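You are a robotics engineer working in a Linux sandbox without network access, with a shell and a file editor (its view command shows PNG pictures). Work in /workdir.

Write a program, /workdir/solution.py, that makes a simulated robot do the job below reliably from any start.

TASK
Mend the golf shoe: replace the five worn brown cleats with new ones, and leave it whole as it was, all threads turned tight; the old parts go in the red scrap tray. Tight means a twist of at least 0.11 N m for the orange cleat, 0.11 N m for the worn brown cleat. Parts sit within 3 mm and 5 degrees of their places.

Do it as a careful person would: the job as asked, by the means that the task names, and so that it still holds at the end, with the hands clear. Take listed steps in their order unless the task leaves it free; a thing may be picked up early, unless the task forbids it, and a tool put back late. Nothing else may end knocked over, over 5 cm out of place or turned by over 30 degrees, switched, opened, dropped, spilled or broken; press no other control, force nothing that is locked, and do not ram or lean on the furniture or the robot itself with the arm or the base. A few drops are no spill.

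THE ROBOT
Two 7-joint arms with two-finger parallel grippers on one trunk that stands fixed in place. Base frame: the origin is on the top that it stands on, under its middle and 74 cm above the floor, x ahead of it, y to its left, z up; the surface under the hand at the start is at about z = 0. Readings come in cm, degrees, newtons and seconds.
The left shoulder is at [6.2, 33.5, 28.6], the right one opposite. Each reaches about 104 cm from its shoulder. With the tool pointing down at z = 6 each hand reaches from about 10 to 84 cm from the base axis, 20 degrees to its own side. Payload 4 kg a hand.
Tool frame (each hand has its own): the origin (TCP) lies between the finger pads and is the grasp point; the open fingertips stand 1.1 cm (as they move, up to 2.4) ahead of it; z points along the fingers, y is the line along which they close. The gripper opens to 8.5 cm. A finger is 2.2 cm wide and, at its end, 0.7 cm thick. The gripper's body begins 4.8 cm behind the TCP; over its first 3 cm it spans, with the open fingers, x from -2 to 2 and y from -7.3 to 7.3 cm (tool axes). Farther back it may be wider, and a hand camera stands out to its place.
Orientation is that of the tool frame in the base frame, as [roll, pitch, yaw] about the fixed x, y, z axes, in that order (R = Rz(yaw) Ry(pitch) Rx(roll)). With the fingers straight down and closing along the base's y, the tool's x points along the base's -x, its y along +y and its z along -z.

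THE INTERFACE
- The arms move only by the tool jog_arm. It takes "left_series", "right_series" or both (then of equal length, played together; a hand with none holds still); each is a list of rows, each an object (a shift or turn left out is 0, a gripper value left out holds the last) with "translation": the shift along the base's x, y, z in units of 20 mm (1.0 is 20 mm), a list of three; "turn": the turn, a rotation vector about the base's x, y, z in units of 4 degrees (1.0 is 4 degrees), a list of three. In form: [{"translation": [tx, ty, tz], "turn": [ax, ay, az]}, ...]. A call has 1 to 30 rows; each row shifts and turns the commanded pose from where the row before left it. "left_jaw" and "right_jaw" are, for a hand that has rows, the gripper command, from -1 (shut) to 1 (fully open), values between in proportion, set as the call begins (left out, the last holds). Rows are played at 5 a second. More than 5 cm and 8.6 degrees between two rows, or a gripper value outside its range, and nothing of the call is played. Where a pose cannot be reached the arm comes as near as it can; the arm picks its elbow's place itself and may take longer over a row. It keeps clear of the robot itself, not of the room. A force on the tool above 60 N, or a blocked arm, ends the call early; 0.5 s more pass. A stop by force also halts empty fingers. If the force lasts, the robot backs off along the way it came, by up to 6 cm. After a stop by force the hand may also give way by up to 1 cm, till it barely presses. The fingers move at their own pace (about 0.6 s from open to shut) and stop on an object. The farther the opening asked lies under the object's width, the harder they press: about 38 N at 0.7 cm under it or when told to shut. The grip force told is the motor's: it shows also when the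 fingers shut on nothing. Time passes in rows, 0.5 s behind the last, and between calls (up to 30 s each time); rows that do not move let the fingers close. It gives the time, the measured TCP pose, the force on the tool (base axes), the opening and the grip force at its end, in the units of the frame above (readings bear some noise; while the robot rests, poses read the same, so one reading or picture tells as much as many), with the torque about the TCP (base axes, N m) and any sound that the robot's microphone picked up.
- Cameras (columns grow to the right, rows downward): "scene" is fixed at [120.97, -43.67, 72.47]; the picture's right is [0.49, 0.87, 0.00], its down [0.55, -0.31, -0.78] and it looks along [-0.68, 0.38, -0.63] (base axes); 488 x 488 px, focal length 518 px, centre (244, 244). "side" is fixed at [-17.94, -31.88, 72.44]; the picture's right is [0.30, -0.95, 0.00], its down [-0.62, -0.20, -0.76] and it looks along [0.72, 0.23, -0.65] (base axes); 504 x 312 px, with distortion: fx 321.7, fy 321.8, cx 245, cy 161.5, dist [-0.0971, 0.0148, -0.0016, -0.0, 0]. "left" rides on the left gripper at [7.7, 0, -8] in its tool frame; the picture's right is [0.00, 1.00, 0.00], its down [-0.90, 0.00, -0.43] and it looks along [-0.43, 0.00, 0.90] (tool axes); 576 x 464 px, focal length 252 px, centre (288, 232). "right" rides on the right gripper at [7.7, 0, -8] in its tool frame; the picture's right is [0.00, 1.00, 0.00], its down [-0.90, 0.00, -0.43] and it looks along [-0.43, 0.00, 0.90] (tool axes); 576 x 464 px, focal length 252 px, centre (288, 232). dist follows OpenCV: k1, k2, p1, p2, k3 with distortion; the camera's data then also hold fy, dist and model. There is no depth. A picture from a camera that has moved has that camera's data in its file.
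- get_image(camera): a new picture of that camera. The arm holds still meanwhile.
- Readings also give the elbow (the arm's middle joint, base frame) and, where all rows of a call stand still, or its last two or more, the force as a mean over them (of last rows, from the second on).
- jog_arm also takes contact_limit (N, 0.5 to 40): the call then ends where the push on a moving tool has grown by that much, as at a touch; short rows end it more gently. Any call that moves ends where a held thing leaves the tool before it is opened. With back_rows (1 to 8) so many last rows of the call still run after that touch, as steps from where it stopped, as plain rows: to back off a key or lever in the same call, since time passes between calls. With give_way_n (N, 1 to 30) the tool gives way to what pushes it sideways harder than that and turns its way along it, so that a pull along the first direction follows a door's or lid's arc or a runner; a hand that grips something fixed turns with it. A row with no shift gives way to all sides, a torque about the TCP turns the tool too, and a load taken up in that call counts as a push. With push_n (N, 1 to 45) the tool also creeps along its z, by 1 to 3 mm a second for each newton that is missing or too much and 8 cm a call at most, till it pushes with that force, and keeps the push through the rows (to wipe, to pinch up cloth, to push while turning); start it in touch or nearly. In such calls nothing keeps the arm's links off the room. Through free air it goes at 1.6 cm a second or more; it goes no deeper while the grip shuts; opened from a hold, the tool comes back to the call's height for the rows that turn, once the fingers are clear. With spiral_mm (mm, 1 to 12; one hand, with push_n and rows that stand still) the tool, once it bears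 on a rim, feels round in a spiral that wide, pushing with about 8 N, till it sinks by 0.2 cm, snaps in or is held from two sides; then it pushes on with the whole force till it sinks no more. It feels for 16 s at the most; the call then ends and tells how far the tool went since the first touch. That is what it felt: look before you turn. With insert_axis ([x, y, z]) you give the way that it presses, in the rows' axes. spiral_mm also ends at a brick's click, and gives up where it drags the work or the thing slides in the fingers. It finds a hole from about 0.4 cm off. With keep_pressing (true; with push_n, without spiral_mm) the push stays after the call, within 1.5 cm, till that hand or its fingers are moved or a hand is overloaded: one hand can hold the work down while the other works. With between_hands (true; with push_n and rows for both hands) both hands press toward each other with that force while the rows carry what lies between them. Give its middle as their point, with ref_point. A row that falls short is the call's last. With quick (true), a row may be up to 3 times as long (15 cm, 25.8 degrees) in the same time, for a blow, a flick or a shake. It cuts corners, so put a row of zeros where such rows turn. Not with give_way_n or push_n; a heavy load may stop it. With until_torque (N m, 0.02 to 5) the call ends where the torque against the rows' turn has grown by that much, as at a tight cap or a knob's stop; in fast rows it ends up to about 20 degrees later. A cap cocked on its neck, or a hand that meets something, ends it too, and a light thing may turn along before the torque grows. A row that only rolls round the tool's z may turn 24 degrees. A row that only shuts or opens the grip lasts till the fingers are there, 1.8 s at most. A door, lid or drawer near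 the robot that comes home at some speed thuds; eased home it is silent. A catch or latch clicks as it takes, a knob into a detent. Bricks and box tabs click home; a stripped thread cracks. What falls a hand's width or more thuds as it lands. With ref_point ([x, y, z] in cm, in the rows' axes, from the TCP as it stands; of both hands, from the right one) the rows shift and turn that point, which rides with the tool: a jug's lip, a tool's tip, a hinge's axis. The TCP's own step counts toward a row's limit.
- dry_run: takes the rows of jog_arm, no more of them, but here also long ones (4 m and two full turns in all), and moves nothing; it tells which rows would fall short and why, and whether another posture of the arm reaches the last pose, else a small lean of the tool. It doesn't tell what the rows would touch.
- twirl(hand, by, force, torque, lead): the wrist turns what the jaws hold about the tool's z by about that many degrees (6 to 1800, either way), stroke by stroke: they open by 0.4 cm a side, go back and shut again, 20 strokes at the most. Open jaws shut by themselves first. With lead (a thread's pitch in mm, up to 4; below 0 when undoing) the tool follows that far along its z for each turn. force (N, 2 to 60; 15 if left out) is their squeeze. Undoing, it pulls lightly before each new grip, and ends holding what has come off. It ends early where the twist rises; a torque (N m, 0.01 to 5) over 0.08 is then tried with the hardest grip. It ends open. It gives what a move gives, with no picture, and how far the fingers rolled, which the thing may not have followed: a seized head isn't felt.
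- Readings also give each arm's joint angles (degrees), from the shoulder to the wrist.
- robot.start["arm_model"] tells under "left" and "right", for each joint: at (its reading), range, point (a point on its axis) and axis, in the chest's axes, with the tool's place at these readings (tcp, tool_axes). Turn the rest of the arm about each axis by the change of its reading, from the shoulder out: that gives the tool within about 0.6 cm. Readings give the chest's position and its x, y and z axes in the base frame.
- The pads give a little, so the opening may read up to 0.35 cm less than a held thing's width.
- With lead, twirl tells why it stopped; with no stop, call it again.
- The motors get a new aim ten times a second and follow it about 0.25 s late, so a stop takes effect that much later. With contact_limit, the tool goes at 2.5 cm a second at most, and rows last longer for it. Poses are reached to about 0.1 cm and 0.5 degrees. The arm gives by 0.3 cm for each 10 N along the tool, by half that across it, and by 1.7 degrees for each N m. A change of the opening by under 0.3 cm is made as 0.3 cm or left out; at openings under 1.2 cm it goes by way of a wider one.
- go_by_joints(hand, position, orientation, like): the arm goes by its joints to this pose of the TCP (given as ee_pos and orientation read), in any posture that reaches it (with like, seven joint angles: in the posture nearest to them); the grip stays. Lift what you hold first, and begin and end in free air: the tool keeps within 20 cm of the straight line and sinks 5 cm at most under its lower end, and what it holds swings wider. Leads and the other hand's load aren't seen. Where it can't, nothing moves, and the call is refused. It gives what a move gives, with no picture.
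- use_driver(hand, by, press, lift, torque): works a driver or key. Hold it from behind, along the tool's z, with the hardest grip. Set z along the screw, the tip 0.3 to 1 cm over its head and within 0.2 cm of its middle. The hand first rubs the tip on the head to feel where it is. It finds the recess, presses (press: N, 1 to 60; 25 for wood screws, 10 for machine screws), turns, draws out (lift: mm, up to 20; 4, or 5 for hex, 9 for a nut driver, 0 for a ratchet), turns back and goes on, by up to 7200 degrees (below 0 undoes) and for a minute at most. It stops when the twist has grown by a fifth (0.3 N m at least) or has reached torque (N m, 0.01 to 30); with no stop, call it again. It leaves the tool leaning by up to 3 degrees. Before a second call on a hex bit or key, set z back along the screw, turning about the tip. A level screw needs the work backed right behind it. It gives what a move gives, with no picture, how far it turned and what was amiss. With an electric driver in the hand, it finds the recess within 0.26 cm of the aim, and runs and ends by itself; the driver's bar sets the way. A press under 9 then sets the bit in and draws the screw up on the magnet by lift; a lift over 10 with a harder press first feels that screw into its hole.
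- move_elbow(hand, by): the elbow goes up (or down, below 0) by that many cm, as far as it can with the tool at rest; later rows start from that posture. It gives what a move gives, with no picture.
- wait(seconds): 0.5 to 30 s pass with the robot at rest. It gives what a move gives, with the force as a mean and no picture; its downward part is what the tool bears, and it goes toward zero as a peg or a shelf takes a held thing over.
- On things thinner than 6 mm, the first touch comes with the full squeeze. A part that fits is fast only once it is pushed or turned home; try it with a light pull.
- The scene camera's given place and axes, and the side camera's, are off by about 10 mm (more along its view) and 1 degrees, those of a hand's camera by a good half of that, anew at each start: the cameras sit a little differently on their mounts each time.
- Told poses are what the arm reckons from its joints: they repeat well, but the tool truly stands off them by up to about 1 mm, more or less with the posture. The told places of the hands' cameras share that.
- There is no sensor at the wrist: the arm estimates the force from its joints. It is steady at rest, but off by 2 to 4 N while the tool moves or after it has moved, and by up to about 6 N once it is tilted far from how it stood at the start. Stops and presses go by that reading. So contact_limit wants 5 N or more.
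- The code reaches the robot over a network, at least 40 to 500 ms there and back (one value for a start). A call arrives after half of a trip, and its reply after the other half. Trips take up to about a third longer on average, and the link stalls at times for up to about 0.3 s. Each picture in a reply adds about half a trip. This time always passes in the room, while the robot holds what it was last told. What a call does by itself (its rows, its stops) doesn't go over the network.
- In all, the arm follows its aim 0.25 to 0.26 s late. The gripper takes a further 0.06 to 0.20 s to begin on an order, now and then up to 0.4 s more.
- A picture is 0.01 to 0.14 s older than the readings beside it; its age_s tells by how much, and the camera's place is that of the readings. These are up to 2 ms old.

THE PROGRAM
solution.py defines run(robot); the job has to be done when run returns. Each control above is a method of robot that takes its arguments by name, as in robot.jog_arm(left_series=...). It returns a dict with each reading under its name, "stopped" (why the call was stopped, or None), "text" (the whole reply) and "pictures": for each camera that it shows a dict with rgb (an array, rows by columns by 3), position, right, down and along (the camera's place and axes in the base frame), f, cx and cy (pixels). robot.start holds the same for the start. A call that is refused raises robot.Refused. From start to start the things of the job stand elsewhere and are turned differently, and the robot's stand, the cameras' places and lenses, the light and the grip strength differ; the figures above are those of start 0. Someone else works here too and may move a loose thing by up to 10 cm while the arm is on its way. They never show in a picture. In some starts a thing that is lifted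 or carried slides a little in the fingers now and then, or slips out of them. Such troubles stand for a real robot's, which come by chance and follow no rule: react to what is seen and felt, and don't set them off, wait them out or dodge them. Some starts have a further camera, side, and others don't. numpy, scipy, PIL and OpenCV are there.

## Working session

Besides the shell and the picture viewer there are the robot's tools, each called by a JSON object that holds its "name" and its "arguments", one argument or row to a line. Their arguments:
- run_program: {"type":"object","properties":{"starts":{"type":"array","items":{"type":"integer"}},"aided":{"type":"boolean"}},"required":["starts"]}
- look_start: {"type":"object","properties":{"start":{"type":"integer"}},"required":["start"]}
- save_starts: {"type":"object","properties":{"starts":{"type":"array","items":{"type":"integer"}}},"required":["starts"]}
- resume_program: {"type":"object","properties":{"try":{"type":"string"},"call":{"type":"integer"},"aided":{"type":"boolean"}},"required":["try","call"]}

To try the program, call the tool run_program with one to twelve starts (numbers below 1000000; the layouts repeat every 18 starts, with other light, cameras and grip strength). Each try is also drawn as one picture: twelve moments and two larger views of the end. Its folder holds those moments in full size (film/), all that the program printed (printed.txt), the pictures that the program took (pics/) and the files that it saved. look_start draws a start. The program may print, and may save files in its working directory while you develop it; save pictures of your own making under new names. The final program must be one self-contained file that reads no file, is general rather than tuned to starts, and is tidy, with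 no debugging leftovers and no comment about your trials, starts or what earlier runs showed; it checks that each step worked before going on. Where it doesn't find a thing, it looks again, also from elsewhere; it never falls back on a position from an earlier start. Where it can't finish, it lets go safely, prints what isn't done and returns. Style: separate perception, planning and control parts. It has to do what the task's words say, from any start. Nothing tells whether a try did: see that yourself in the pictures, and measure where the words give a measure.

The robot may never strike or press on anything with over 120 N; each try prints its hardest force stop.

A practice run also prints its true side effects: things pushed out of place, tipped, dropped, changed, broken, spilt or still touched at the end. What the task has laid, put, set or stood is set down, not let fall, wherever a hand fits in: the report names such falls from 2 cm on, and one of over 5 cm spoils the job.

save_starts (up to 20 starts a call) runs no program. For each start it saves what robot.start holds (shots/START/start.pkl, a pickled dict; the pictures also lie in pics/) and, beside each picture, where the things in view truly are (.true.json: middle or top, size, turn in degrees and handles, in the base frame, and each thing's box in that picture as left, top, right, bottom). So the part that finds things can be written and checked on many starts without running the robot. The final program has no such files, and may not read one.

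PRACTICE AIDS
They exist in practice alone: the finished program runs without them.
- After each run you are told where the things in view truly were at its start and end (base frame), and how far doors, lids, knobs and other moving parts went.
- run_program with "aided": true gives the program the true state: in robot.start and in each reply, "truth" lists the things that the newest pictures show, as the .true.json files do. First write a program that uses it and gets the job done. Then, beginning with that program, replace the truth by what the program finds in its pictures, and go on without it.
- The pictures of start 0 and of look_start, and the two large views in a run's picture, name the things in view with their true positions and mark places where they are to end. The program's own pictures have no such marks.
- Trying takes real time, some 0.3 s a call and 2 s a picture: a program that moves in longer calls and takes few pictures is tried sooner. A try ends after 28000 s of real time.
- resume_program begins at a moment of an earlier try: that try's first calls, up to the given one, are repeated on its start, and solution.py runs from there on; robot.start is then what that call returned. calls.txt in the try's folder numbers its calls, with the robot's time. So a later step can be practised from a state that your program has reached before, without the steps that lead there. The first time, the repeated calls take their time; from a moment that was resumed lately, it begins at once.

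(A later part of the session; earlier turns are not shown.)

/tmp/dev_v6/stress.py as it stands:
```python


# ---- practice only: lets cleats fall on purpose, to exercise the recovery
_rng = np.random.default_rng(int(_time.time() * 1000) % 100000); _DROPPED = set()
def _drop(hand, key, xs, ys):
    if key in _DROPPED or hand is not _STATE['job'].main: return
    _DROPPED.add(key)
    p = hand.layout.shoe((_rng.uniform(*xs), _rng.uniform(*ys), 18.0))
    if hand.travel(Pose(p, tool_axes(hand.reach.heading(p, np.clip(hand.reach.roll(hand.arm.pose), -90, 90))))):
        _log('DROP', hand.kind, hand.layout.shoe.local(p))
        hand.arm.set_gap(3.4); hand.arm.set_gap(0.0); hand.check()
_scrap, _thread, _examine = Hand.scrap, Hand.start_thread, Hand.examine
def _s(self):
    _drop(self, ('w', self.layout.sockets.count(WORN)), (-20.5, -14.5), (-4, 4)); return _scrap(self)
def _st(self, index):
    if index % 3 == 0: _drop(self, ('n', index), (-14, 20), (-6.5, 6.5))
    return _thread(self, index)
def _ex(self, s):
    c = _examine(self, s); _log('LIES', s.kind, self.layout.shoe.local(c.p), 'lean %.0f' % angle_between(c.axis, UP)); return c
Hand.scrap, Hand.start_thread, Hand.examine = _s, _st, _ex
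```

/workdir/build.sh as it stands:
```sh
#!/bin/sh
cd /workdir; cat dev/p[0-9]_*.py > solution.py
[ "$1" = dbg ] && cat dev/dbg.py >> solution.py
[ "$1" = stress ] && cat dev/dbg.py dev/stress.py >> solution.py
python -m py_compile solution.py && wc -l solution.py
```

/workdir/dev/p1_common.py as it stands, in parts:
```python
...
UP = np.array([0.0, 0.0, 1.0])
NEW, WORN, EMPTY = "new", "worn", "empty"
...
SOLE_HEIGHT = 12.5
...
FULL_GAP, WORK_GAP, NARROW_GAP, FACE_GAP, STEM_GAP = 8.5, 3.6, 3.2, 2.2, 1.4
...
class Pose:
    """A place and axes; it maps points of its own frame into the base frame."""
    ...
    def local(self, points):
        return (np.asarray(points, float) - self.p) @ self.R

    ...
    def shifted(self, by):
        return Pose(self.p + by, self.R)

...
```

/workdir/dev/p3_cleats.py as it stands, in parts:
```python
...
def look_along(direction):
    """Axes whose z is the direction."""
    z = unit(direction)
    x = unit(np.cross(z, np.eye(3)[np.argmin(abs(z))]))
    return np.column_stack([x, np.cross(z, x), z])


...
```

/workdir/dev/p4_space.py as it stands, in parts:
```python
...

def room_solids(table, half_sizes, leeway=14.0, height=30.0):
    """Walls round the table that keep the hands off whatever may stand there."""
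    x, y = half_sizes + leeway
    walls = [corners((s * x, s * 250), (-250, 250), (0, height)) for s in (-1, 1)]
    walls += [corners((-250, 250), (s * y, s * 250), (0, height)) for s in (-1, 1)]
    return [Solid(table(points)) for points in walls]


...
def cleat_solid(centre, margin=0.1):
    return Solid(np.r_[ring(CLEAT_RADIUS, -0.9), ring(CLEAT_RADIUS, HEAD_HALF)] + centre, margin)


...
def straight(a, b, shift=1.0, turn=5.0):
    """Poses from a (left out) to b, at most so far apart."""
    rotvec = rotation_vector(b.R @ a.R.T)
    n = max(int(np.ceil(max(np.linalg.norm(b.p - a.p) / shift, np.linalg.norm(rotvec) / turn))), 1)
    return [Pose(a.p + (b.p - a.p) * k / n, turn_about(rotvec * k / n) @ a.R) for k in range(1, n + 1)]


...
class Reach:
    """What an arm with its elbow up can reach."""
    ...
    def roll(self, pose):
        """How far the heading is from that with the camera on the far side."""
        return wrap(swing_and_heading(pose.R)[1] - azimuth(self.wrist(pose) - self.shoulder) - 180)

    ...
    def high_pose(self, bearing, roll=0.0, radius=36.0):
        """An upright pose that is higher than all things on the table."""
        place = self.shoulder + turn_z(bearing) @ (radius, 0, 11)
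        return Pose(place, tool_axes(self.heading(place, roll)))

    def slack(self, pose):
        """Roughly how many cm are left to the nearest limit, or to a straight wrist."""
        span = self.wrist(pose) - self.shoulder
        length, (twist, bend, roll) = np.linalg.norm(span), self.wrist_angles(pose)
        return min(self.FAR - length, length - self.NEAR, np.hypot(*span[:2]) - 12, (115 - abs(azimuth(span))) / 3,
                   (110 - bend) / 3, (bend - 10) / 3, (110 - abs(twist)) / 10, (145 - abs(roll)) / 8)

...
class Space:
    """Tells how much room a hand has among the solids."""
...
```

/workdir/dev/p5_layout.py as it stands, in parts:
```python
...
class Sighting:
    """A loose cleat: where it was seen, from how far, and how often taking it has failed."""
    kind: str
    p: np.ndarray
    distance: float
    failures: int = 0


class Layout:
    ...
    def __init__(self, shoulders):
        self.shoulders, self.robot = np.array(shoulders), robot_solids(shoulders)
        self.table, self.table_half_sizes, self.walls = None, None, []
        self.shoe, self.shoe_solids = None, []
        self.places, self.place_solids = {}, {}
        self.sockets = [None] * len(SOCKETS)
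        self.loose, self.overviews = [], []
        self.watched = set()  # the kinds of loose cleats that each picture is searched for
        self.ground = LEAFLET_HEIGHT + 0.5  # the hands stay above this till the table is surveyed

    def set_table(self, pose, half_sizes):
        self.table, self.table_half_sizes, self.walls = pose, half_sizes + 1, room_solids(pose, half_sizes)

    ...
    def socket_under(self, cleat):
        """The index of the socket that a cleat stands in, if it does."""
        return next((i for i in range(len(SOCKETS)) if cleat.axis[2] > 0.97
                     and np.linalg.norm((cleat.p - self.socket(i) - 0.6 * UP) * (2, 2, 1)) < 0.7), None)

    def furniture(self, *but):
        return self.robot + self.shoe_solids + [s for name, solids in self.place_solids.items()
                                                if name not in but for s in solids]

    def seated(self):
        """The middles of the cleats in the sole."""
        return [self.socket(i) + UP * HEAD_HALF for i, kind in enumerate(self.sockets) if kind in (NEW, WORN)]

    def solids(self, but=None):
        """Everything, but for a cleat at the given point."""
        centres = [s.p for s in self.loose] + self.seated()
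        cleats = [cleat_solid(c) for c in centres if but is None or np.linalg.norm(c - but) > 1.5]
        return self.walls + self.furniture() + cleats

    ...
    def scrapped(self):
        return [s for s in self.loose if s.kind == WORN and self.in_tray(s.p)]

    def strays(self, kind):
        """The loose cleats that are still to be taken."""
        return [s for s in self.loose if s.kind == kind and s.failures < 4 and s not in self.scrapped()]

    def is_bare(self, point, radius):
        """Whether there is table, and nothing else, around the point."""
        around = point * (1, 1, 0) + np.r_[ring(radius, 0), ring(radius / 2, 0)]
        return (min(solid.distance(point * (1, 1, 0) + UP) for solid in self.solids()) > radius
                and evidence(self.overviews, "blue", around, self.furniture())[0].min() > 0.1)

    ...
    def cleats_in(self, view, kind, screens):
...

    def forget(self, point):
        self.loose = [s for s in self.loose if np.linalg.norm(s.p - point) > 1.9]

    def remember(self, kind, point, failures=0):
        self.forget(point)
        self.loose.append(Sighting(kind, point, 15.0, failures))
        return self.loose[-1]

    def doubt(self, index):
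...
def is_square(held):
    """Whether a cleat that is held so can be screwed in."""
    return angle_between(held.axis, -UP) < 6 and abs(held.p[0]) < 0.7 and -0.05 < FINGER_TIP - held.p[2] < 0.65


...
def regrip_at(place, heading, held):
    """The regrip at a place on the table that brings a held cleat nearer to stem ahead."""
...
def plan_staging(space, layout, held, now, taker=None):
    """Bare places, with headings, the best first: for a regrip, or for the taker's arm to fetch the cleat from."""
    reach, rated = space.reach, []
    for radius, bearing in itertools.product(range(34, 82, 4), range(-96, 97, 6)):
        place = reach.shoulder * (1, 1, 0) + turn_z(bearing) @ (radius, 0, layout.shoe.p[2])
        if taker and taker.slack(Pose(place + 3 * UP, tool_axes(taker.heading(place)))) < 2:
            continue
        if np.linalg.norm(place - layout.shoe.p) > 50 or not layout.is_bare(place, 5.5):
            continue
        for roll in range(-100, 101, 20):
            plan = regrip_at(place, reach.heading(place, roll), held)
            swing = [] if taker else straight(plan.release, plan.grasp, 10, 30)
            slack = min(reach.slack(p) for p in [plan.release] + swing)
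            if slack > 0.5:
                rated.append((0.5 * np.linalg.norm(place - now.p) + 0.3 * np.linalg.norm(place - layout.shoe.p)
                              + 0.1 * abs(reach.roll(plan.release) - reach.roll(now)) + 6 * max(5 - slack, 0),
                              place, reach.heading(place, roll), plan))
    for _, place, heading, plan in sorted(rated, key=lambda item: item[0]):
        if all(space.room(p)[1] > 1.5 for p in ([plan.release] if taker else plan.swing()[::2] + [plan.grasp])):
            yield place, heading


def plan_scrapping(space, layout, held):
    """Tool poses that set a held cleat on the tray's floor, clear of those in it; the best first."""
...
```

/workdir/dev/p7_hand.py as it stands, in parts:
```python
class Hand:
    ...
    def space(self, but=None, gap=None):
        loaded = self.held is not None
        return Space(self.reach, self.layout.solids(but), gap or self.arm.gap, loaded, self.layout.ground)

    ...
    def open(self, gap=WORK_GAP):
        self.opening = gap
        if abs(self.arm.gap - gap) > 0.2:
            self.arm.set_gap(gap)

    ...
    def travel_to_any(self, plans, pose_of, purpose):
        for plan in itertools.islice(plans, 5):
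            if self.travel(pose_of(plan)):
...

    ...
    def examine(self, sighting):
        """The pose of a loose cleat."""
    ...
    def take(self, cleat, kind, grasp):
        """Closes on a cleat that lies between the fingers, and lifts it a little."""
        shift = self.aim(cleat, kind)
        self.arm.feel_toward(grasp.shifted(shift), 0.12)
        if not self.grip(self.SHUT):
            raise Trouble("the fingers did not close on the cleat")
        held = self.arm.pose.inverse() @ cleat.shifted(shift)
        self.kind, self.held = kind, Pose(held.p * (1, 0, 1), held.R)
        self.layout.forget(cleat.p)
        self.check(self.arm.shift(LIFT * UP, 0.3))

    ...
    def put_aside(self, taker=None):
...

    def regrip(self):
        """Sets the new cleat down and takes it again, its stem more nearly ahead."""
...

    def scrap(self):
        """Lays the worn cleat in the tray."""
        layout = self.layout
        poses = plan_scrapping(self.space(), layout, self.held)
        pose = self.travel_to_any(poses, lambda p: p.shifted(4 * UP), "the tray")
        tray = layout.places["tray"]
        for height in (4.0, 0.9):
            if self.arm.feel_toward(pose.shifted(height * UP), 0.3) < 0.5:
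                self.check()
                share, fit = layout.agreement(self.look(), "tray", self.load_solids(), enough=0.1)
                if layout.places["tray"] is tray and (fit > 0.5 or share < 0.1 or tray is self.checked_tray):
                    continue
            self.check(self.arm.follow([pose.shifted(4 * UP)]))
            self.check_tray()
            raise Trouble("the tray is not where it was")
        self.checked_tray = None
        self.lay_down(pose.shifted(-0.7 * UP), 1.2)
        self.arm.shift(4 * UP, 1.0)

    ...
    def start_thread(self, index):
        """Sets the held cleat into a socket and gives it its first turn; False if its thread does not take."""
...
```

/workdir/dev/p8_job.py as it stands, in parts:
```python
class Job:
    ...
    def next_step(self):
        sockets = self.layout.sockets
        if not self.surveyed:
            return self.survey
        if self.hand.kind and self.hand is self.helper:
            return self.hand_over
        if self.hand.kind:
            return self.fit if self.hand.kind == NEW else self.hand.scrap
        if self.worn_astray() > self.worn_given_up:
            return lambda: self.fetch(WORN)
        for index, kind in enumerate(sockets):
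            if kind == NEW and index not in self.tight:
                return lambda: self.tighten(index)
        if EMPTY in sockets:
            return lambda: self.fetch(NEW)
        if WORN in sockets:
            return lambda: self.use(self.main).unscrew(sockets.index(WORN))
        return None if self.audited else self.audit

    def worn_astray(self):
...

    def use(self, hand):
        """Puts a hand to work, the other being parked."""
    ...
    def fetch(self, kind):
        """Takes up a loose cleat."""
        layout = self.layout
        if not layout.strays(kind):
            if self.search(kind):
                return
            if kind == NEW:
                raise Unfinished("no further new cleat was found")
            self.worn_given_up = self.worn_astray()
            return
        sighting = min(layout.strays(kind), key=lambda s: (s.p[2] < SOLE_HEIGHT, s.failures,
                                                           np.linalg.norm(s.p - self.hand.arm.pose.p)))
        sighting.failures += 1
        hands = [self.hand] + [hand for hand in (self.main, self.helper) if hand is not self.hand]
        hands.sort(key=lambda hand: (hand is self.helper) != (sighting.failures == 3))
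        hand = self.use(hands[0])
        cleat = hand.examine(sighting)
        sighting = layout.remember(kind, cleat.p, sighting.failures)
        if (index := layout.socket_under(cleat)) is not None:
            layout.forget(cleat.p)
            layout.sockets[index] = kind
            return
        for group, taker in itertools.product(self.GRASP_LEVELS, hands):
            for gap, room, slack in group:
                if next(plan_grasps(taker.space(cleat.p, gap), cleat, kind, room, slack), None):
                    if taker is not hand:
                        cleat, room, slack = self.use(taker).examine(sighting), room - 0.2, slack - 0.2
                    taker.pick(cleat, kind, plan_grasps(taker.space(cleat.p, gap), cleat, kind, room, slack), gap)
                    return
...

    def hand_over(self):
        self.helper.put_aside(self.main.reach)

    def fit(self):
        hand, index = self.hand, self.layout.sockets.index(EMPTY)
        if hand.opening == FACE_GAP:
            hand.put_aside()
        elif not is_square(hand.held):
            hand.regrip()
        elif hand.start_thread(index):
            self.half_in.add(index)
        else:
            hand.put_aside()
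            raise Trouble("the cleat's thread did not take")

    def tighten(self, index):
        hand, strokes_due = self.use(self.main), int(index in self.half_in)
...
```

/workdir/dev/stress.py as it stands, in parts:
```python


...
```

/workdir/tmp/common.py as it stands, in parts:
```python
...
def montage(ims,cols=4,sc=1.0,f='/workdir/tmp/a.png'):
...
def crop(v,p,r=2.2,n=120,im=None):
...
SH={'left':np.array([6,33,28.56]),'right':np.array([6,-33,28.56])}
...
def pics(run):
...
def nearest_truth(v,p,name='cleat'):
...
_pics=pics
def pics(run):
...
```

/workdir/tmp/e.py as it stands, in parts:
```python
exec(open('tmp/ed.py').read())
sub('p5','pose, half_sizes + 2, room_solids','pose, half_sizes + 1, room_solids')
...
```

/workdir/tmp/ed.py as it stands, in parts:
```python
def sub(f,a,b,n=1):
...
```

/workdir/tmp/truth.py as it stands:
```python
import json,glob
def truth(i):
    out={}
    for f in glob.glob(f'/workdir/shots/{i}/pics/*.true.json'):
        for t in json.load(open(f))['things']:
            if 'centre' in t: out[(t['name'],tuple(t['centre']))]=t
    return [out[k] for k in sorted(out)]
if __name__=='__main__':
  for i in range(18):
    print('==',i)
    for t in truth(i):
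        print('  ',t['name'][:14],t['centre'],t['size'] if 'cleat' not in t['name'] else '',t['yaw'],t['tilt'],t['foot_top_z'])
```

```bash
cd /workdir && cp -r dev /tmp/dev_v7 && cat > tmp/e60.py <<'EOF'
exec(open('tmp/ed.py').read())
sub('p4', 'leeway=14.0, height=30.0', 'leeway=23.0, height=30.0')

# failures are counted by place
sub('p5', '''    """A loose cleat: where it was seen, from how far, and how often taking it has failed."""
    kind: str
    p: np.ndarray
    distance: float
    failures: int = 0
''', '''    """A loose cleat: where it was seen, and from how far."""
    kind: str
    p: np.ndarray
    distance: float
''')
sub('p5', '''        self.loose, self.overviews = [], []
''', '''        self.loose, self.overviews = [], []
        self.attempts = []  # the sightings that a hand has gone for and not got
''')
sub('p5', '''    def strays(self, kind):
        """The loose cleats that are still to be taken."""
        return [s for s in self.loose if s.kind == kind and s.failures < 4 and s not in self.scrapped()]
''', '''    def attempts_at(self, kind, point):
        return [a for a in self.attempts if a.kind == kind and np.linalg.norm(a.p - point) < 2.4]

    def strays(self, kind):
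        """The loose cleats that are still to be taken."""
        return [s for s in self.loose
                if s.kind == kind and s not in self.scrapped() and len(self.attempts_at(kind, s.p)) < 4]
''')
sub('p5', '''    def forget(self, point):
        self.loose = [s for s in self.loose if np.linalg.norm(s.p - point) > 1.9]

    def remember(self, kind, point, failures=0):
        self.forget(point)
        self.loose.append(Sighting(kind, point, 15.0, failures))
        return self.loose[-1]
''', '''    def remember(self, kind, point):
        self.loose = [s for s in self.loose if s.kind != kind or np.linalg.norm(s.p - point) > 1.9]
        self.loose.append(Sighting(kind, point, 15.0))
        return self.loose[-1]

    def forget(self, kind, point):
        """Notes that the cleat at the point is no longer loose."""
        self.loose.remove(self.remember(kind, point))
        self.attempts = [a for a in self.attempts if a not in self.attempts_at(kind, point)]
''')
sub('p5', '''        self.table, self.table_half_sizes, self.walls = pose, half_sizes + 1, room_solids(pose, half_sizes)''',
 '''        self.table, self.table_half_sizes, self.walls = pose, half_sizes, room_solids(pose, half_sizes)''')
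sub('p5', '''not layout.is_bare(place, 5.5):''', '''not layout.is_bare(place, 4.0 if taker else 5.5):''')
sub('p5', '''            if slack > 0.5:
                rated.append((0.5 * np.linalg.norm(place - now.p) + 0.3 * np.linalg.norm(place - layout.shoe.p)
                              + 0.1 * abs(reach.roll(plan.release) - reach.roll(now)) + 6 * max(5 - slack, 0),
''', '''            if slack > -0.8:
                strain = 6 * max(5 - slack, 0) + 60 * max(0.5 - slack, 0)
                rated.append((0.5 * np.linalg.norm(place - now.p) + 0.3 * np.linalg.norm(place - layout.shoe.p)
                              + 0.1 * abs(reach.roll(plan.release) - reach.roll(now)) + strain,
''')
sub('p7', 'self.layout.forget(cleat.p)', 'self.layout.forget(kind, cleat.p)')
sub('p8', '''        sighting = min(layout.strays(kind), key=lambda s: (s.p[2] < SOLE_HEIGHT, s.failures,
                                                           np.linalg.norm(s.p - self.hand.arm.pose.p)))
        sighting.failures += 1
        hands = [self.hand] + [hand for hand in (self.main, self.helper) if hand is not self.hand]
        hands.sort(key=lambda hand: (hand is self.helper) != (sighting.failures == 3))
        hand = self.use(hands[0])
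        cleat = hand.examine(sighting)
        sighting = layout.remember(kind, cleat.p, sighting.failures)
        if (index := layout.socket_under(cleat)) is not None:
            layout.forget(cleat.p)
''', '''        failures = lambda s: len(layout.attempts_at(kind, s.p))
        sighting = min(layout.strays(kind), key=lambda s: (s.p[2] < SOLE_HEIGHT, failures(s),
                                                           np.linalg.norm(s.p - self.hand.arm.pose.p)))
        hands = (self.helper, self.main) if failures(sighting) == 2 else (self.main, self.helper)
        layout.attempts.append(replace(sighting))
        hand = self.use(hands[0])
        cleat = hand.examine(sighting)
        sighting = layout.remember(kind, cleat.p)
        if (index := layout.socket_under(cleat)) is not None:
            layout.forget(kind, cleat.p)
''')
sub('p8', '''        if self.worn_astray() > self.worn_given_up:
            return lambda: self.fetch(WORN)
''', '''        if self.worn_astray() > self.worn_given_up:
            return lambda: self.fetch(WORN)
        if any(s.p[2] > SOLE_HEIGHT for s in self.layout.strays(NEW)):
            return lambda: self.fetch(NEW)
''')
sub('p8', '''    def hand_over(self):
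        self.helper.put_aside(self.main.reach)

    def fit(self):
        hand, index = self.hand, self.layout.sockets.index(EMPTY)
        if hand.opening == FACE_GAP:
            hand.put_aside()
        elif not is_square(hand.held):
            hand.regrip()
        elif hand.start_thread(index):
''', '''    def hand_over(self):
        """The helper lays its cleat down for the other hand, or in the tray if it is worn and that is in reach."""
        helper = self.helper
        if helper.kind == WORN and not helper.failed_travels and next(helper.scrap_poses(), None):
            helper.scrap()
        else:
            helper.put_aside(self.main.reach)

    def fit(self):
        hand, sockets = self.hand, self.layout.sockets
        if hand.opening == FACE_GAP or EMPTY not in sockets:
            hand.put_aside()
        elif not is_square(hand.held):
            hand.regrip()
        elif hand.start_thread(index := sockets.index(EMPTY)):
''')
sub('p7', '''    def scrap(self):
        """Lays the worn cleat in the tray."""
        layout = self.layout
        poses = plan_scrapping(self.space(), layout, self.held)
        pose = self.travel_to_any(poses, lambda p: p.shifted(4 * UP), "the tray")
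''', '''    def scrap_poses(self):
        return plan_scrapping(self.space(), self.layout, self.held)

    def scrap(self):
        """Lays the worn cleat in the tray."""
        layout = self.layout
        pose = self.travel_to_any(self.scrap_poses(), lambda p: p.shifted(4 * UP), "the tray")
''')
EOF
python tmp/e60.py; sed -n 1,60p dev/p1_common.py; grep -n "failures\|forget\|remember" dev/*.py; cat dev/dbg.py; grep -n "def find_table" -A28 dev/p2_views.py
```

```text
"""Mend a golf shoe: swap its worn brown cleats for new orange ones.

Lengths are in cm, angles in degrees, and places in the robot's base frame.
The file has four parts: the things' shapes, perception, planning and control.
"""
import contextlib
import functools
import itertools
from dataclasses import dataclass

import cv2
import numpy as np
from scipy.optimize import least_squares, minimize
from scipy.spatial import ConvexHull
from scipy.spatial.transform import Rotation

# ======================================================================================
# Shapes of the things and of the hand
# ======================================================================================

UP = np.array([0.0, 0.0, 1.0])
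NEW, WORN, EMPTY = "new", "worn", "empty"

# A cleat's origin is the middle of its head; its z points from the stem to the legs.
CLEAT_RADIUS = 1.25
HEAD_HALF = 0.45
STEM_RADIUS, STEM_LENGTH = 0.28, 0.45
THREAD_LEAD = 0.4
# A leg's sections (z, inner radius, outer radius, half width); a worn leg lacks the last.
LEG = [(-0.29, 0.64, 1.18, 0.34), (0.19, 0.64, 1.18, 0.28), (0.45, 0.8, 1.2, 0.08)]
# The stem, the disc and the hub, each as two circles (radius, z).
BODY = [[(STEM_RADIUS, -0.9), (STEM_RADIUS, -0.4)], [(1.09, -0.36), (1.09, -0.29)], [(0.75, -0.29), (0.53, 0.26)]]

# The shoe's origin is on the table under the middle of its sole; its x points to the toe.
SOLE_HEIGHT = 12.5
SOCKETS = np.array([(-11.2, -2.2), (-11.2, 2.2), (2.0, -3.1), (2.0, 3.1),
                    (7.5, -3.2), (7.5, 3.2), (12.4, 0.0)])
SOLE_HALF_WIDTHS = [(-14.5, 0.9), (-13.6, 2.9), (-11.6, 4.1), (-1.5, 4.5), (3.0, 5.3),
                    (8.0, 5.5), (12.2, 4.1), (14.4, 2.3), (15.1, 0.7)]

TRAY_SIZE, TRAY_WALL, TRAY_FLOOR = (15.0, 12.0, 3.0), 0.5, 0.4
HOLDER_SIZE = (16.0, 10.4, 1.8)
# The leaflet's origin is the middle of its lower edge; its face leans back along y.
LEAFLET_WIDTH, LEAFLET_HEIGHT, LEAFLET_LEAN, LEAFLET_FOOT = 42.0, 26.5, 13.4, 19.3

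# The hand, in its tool frame.
FINGER_TIP, FINGER_HALF_WIDTH = 2.35, 1.1
FULL_GAP, WORK_GAP, NARROW_GAP, FACE_GAP, STEM_GAP = 8.5, 3.6, 3.2, 2.2, 1.4
# From each gap the fingers close on a cleat's rim, faces or stem, and then stand within these limits.
GRIP_WIDTHS = {WORK_GAP: (2.26, 2.6), NARROW_GAP: (2.26, 2.6), FACE_GAP: (0.35, 1.6), STEM_GAP: (0.32, 0.66)}
CAMERA_PLACE = np.array([7.7, 0.0, -8.0])
SIGHT = np.array([-0.3007, 0.0, 0.9537])  # a line of sight just clear of the fingers
WRIST_BACK, UPPER_ARM, FOREARM, ARM_RADIUS = 30.95, 42.08, 31.43, 5.6


def unit(v):
    return np.asarray(v, float) / np.linalg.norm(v)


def wrap(angle, period=360.0):
dev/dbg.py:9:    if isinstance(x, Sighting): return f'S({x.kind} {x.p} f{x.failures})'
dev/p5_layout.py:156:    def remember(self, kind, point):
dev/p5_layout.py:161:    def forget(self, kind, point):
dev/p5_layout.py:163:        self.loose.remove(self.remember(kind, point))
dev/p5_layout.py:170:        self.remember(kind, self.socket(index) + 0.6 * UP)
dev/p7_hand.py:176:        self.layout.forget(kind, cleat.p)
dev/p7_hand.py:198:        self.layout.remember(self.kind, self.arm.pose(self.held.p))
dev/p8_job.py:181:        failures = lambda s: len(layout.attempts_at(kind, s.p))
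dev/p8_job.py:182:        sighting = min(layout.strays(kind), key=lambda s: (s.p[2] < SOLE_HEIGHT, failures(s),
dev/p8_job.py:184:        hands = (self.helper, self.main) if failures(sighting) == 2 else (self.main, self.helper)
dev/p8_job.py:188:        sighting = layout.remember(kind, cleat.p)
dev/p8_job.py:190:            layout.forget(kind, cleat.p)


# ---- debugging hooks (not in the final file)
import time as _time, pickle as _pickle
np.set_printoptions(precision=2, suppress=True, linewidth=220)
_LOG = open('debug.txt', 'w'); _T0 = _time.time(); _DEPTH = [0]; _STATE = {}
def _fmt(x):
    if isinstance(x, Pose): return f'<{x.p} ax{x.axis} y{x.yaw:.0f}>'
    if isinstance(x, Sighting): return f'S({x.kind} {x.p} f{x.failures})'
    if isinstance(x, float): return f'{x:.2f}'
    if isinstance(x, tuple): return '(' + ' '.join(_fmt(y) for y in x) + ')'
    if isinstance(x, (np.ndarray, int, str, bool, np.bool_, type(None))): return str(x)
    return '.'
def _log(*a):
    print(f"{_STATE.get('n', 0):4d} {_STATE.get('t', 0):5.0f}s " + '  ' * _DEPTH[0] + ' '.join(str(x) for x in a), file=_LOG, flush=True)
def _trace(owner, name, enter=True):
    f = getattr(owner, name) if owner else globals()[name]
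    def g(*a, **k):
        args = ' '.join(_fmt(x) for x in a if _fmt(x) != '.')
        if enter: _log('>', name, args)
        _DEPTH[0] += 1; t = _time.process_time()
        try: r = f(*a, **k)
        except Exception as e:
            _DEPTH[0] -= 1; _log('!', name, repr(e)[:150]); raise
        _DEPTH[0] -= 1
        if not enter or r is not None: _log('<', name, '' if enter else args, '->', _fmt(r), f'[{_time.process_time() - t:.1f}]')
        return r
    setattr(owner, name, g) if owner else globals().__setitem__(name, g)
for _n in 'park recover study_sole examine pick take set_down lay_down put_aside regrip scrap unscrew start_thread seat_stem is_tight tighten back_off'.split(): _trace(Hand, _n)
for _n in 'comes_away turn_on spin aim grip'.split(): _trace(Hand, _n, False)
for _n in 'survey search fetch audit leave'.split(): _trace(Job, _n)
for _n in 'find_cleat find_again calibrate'.split(): _trace(None, _n, False)
_trace(Layout, 'set_place', False); _trace(Arm, 'unwind')
_feel = Arm.feel_toward
def _f(self, pose, *a):
    r = _feel(self, pose, *a); _log('feel', pose.p, 'short %.2f' % r, 'F', self.force); return r
Arm.feel_toward = _f
_travel = Hand.travel
def _t(self, goal):
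    t = _time.process_time(); r = _travel(self, goal)
    if not r or self.arm.is_wound_up(): _log('travel', self.arm.side, _fmt(goal), r, self.arm.pose.p, self.arm.joints)
    return r
Hand.travel = _t
_PICS = []
class _Spy:
    def __init__(self, robot): self._r = robot; self.start = robot.start; self.Refused = robot.Refused
    def __getattr__(self, name):
        f = getattr(self._r, name)
        def g(**k):
            r = f(**k); _STATE['n'] = _STATE.get('n', 0) + 1
            if 't' in r: _STATE['t'] = r['t']
            if r.get('stopped'): _log('stopped:', r['stopped'][:110])
            if name == 'dry_run' and 'every row' not in r['text']: _log('dry:', r['text'][:170])
            if name == 'get_image':
                _STATE['truth'] = r.get('truth')
                job = _STATE['job']; h = job.hand or job.main
                near = sorted([t for t in r.get('truth') or [] if 'centre' in t and 'cleat' in t['name']], key=lambda t: np.linalg.norm(t['centre'] - h.arm.pose.p))[:1]
                _log('pic', len(_PICS), h.arm.pose.p, 'gap', h.arm.gap, [(t['name'][:4], t['centre'], t['yaw'], t['tilt']) for t in near])
                p = dict(r['pictures'][k['camera']]); p['rgb'] = cv2.imencode('.png', p['rgb'])[1]
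                _PICS.append((p, k['camera'], h.arm.gap, h.arm.mount.tool.p, h.arm.mount.tool.R, h.arm.mount.error, r.get('truth'), _STATE['n']))
            return r
        return g
_init = Job.__init__
def _i(self, robot): _init(self, robot); _STATE['job'] = self
Job.__init__ = _i
_run = run
def run(robot):
    try: _run(_Spy(robot))
    finally:
        L = _STATE['job'].layout
        _log('loose', [_fmt(s) for s in L.loose])
        _pickle.dump((_PICS, L.shoe and (L.shoe.p, L.shoe.yaw), {k: (v.p, v.yaw) for k, v in L.places.items()}), open('pics.pkl', 'wb'))
        print(f"calls {_STATE['n']} pics {len(_PICS)} sim {_STATE['t']:.0f}s real {_time.time() - _T0:.0f}s cpu {_time.process_time():.0f}s")
226:def find_table(views, near, solids):
227-    """The pose and the half sizes of the rectangle of blue around a point, as far as the views show it."""
228-    line = np.arange(-110, 111, 2.0)
229-    cells = np.dstack(np.meshgrid(near[0] + line, near[1] + line, [0.0]))
230-    blue = np.uint8(evidence(views, "blue", cells, solids)[0] > 0.2)
231-    patches, _ = cv2.findContours(cv2.morphologyEx(blue, cv2.MORPH_OPEN, np.ones((3, 3))),
232-                                  cv2.RETR_EXTERNAL, cv2.CHAIN_APPROX_SIMPLE)
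233-    columns, rows = np.vstack([patch[:, 0] for patch in patches if cv2.contourArea(patch) > 60]).T
234-    middle, size, yaw = cv2.minAreaRect(np.float32(cells[rows, columns, :2]))
235-    return Pose.flat(*middle, yaw), np.array(size) / 2
236-
237-
238-def locate(views, template, around, within, solids=(), step=0.75):
239-    """Where the template fits the views best, and how well."""
240-    margin = np.linalg.norm(template.points[:, :2], axis=1).max()
241-    pad, reach = int(margin / step) + 2, int(within / step)
242-    line = np.arange(-reach - pad, reach + pad + 1) * step
243-    x, y = np.meshgrid(around[0] + line, around[1] + line)
244-    levels = {z: np.float32(evidence(views, template.colour, np.dstack([x, y, np.full_like(x, z)]), solids)[0])
245-              for z in np.unique(template.points[:, 2])}
246-    found = []
247-    for yaw in np.arange(0, template.period, 6.0):
248-        cells = np.int32(np.round((template.points @ turn_z(yaw).T)[:, :2] / step)) + pad
249-        score = 0
250-        for z, level in levels.items():
251-            here = template.points[:, 2] == z
252-            kernel = np.zeros((2 * pad + 1, 2 * pad + 1), np.float32)
253-            np.add.at(kernel, (cells[here, 1], cells[here, 0]), template.weights[here])
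254-            score = score + cv2.matchTemplate(level, kernel, cv2.TM_CCORR)
```

```bash
cd /workdir && export OMP_NUM_THREADS=1 && sed -i 's/^from dataclasses import dataclass$/from dataclasses import dataclass, replace/' dev/p1_common.py && sed -i 's/ f{x.failures})/)/' dev/dbg.py && ./build.sh && awk 'length>120' dev/p*.py; cat > tmp/t47.py <<'EOF'
exec(open('/workdir/tmp/common.py').read())
for run in sys.argv[1:]:
    view,L=pics(run); L.sockets=[NEW]*7; out=[]
    idx=list(range(12,view.n,2))
    for i in idx:
        v=view(i)
        screens=L.furniture("holder","tray")+[cleat_solid(c,0.4) for c in L.seated()]
        for p in L.cleats_in(v,WORN,screens):
            t=nearest_truth(v,p,'worn')
            if t is None or np.linalg.norm((t['centre']-p)[:2])>2.5:
                out.append((i,p.round(1),(L.table_half_sizes-abs(L.table.local(p)[:2])).min().round(1)))
    print(run,view.n,L.table_half_sizes,len(out)); print('  ',[ (i,list(map(float,p)),float(e)) for i,p,e in out][:25])
EOF
timeout 550 python tmp/t47.py 021_start10 021_start14 & timeout 550 python tmp/t47.py 021_start17 021_start2; wait
```

```text
2007 solution.py
021_start10 178 [64. 40.] 1
   [(22, [30.3, -1.6, 0.9], 34.7)]
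021_start14 103 [40. 64.] 15
   [(20, [21.4, -24.2, 0.9], 15.2), (22, [21.7, -24.2, 0.9], 15.2), (24, [21.9, -24.4, 0.9], 15.0), (26, [21.2, -0.9, 0.9], 35.2), (36, [23.9, -0.9, 0.9], 38.0), (44, [23.9, -1.2, 0.9], 38.0), (46, [23.9, -1.2, 0.9], 38.0), (48, [31.4, -3.2, 0.9], 36.2), (48, [24.2, -1.2, 0.9], 38.2), (52, [31.2, -2.9, 0.9], 36.5), (52, [24.2, -1.2, 0.9], 38.2), (56, [30.9, -3.2, 0.9], 36.2), (56, [24.2, -1.2, 0.9], 38.2), (58, [24.2, -1.2, 0.9], 38.2), (58, [18.7, -0.9, 0.9], 32.8)]
021_start17 171 [40. 64.] 5
   [(104, [76.9, 5.3, 0.9], 34.3), (106, [76.6, 5.8, 0.9], 33.8), (106, [69.6, 26.8, 0.9], 12.8), (108, [69.9, 27.3, 0.9], 12.3), (110, [69.9, 27.3, 0.9], 12.3)]
021_start2 200 [40. 64.] 10
   [(58, [21.8, -4.0, 0.9], 35.5), (70, [19.3, -0.7, 0.9], 33.2), (70, [24.1, -0.5, 0.9], 38.0), (70, [30.6, 1.0, 0.9], 39.5), (72, [19.3, -1.2, 0.9], 33.2), (72, [24.1, -1.2, 0.9], 38.0), (72, [30.6, 1.3, 0.9], 39.3), (74, [24.3, -1.7, 0.9], 37.7), (74, [19.3, -1.2, 0.9], 33.2), (74, [30.3, 1.3, 0.9], 39.3)]
```

```bash
cd /workdir && export OMP_NUM_THREADS=1 && cat > tmp/t48.py <<'EOF'
exec(open('/workdir/tmp/common.py').read())
ims=[]
for run,items in {'021_start10':[(22,30.3,-1.6)],'021_start14':[(20,21.4,-24.2),(26,21.2,-0.9),(36,23.9,-0.9),(48,31.4,-3.2),(58,18.7,-0.9)],'021_start17':[(104,76.9,5.3),(106,69.6,26.8),(108,69.9,27.3)],'021_start2':[(58,21.8,-4),(70,19.3,-.7),(70,30.6,1)]}.items():
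    view,L=_pics(run)
    for i,x,y in items: ims.append(crop(view(i),(x,y,0.9),6,160))
montage(ims,6)
EOF
python tmp/t48.py
```

```text
(no output)
```

View /workdir/tmp/a.png

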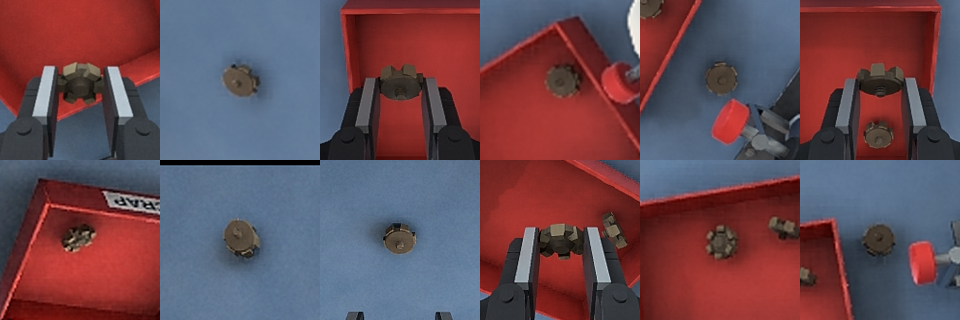

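```bash
cd /workdir && export OMP_NUM_THREADS=1 && cat > tmp/t49.py <<'EOF'
exec(open('/workdir/tmp/common.py').read())
for run in sys.argv[1:]:
    view,L=pics(run); L.overviews=[view(i) for i in range(12)]; L.sockets=[NEW]*7
    side=view(0).side; R=Reach(SH[side]); other=Reach(SH['left' if side=='right' else 'right']); now=R.high_pose(0)
    out=[]
    for angle in (0,30,63,90,117,150,180,-27,-60,-90,-117,-150):
        held=Pose(np.array([-0.3,0,2.0]),look_along(np.array([np.sin(np.radians(angle)),0,-np.cos(np.radians(angle))])))
        sp=Space(R,L.solids(),2.43,True); t=time.time()
        P=list(itertools.islice(plan_staging(sp,L,held,now),5))
        sl=[min(R.slack(p) for p in [pl.release]+straight(pl.release,pl.grasp,10,30)) for pl in [regrip_at(*p,held) for p in P]]
        out.append(f'{angle}:{len(P)}/{sl[0] if sl else -9:.1f}')
    sp=Space(other,L.solids(),2.43,True); held=Pose(np.array([-0.3,0,2.0]),np.diag([1.,-1,-1]))
    print(run,side,' '.join(out),'handover',len(list(itertools.islice(plan_staging(sp,L,held,other.high_pose(0),R),5))),'scrap',bool(next(plan_scrapping(sp,L,held),None)),flush=True)
EOF
timeout 550 python tmp/t49.py 021_start10 021_start14 021_start1012 & timeout 550 python tmp/t49.py 021_start17 021_start2 021_start9; wait; ./build.sh stress
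```

```text
021_start10 right 0:5/8.2 30:5/5.2 63:5/2.2 90:5/8.4 117:5/4.0 150:5/2.2 180:5/2.2 -27:5/8.2 -60:5/2.2 -90:5/2.2 -117:5/2.2 -150:5/2.2 handover 5 scrap True
021_start17 left 0:5/8.2 30:5/5.2 63:5/2.2 90:5/8.4 117:5/4.0 150:5/2.2 180:5/2.2 -27:5/8.2 -60:5/2.2 -90:5/2.2 -117:3/2.2 -150:5/2.2 handover 5 scrap True
021_start2 right 0:5/8.2 30:5/5.2 63:5/2.2 90:5/6.8 117:5/4.0 150:5/2.2 180:5/2.2 -27:5/6.5 -60:5/2.2 -90:5/2.2 -117:3/2.2 -150:5/2.2 handover 5 scrap True
021_start14 right 0:5/8.2 30:5/5.2 63:5/2.2 90:5/6.8 117:5/4.0 150:5/2.2 180:5/2.2 -27:5/6.5 -60:5/2.3 -90:5/1.5 -117:2/1.6 -150:5/2.2 handover 5 scrap True
021_start9 right 0:5/6.5 30:5/5.2 63:5/2.2 90:5/6.8 117:5/4.0 150:5/2.2 180:5/2.2 -27:5/6.5 -60:5/2.2 -90:5/2.2 -117:3/2.2 -150:5/2.2 handover 5 scrap True
021_start1012 right 0:5/6.5 30:5/5.2 63:5/2.2 90:5/6.8 117:5/4.0 150:5/2.2 180:5/2.2 -27:5/6.5 -60:5/2.3 -90:5/1.5 -117:2/1.6 -150:5/2.2 handover 1 scrap True
2100 solution.py
```

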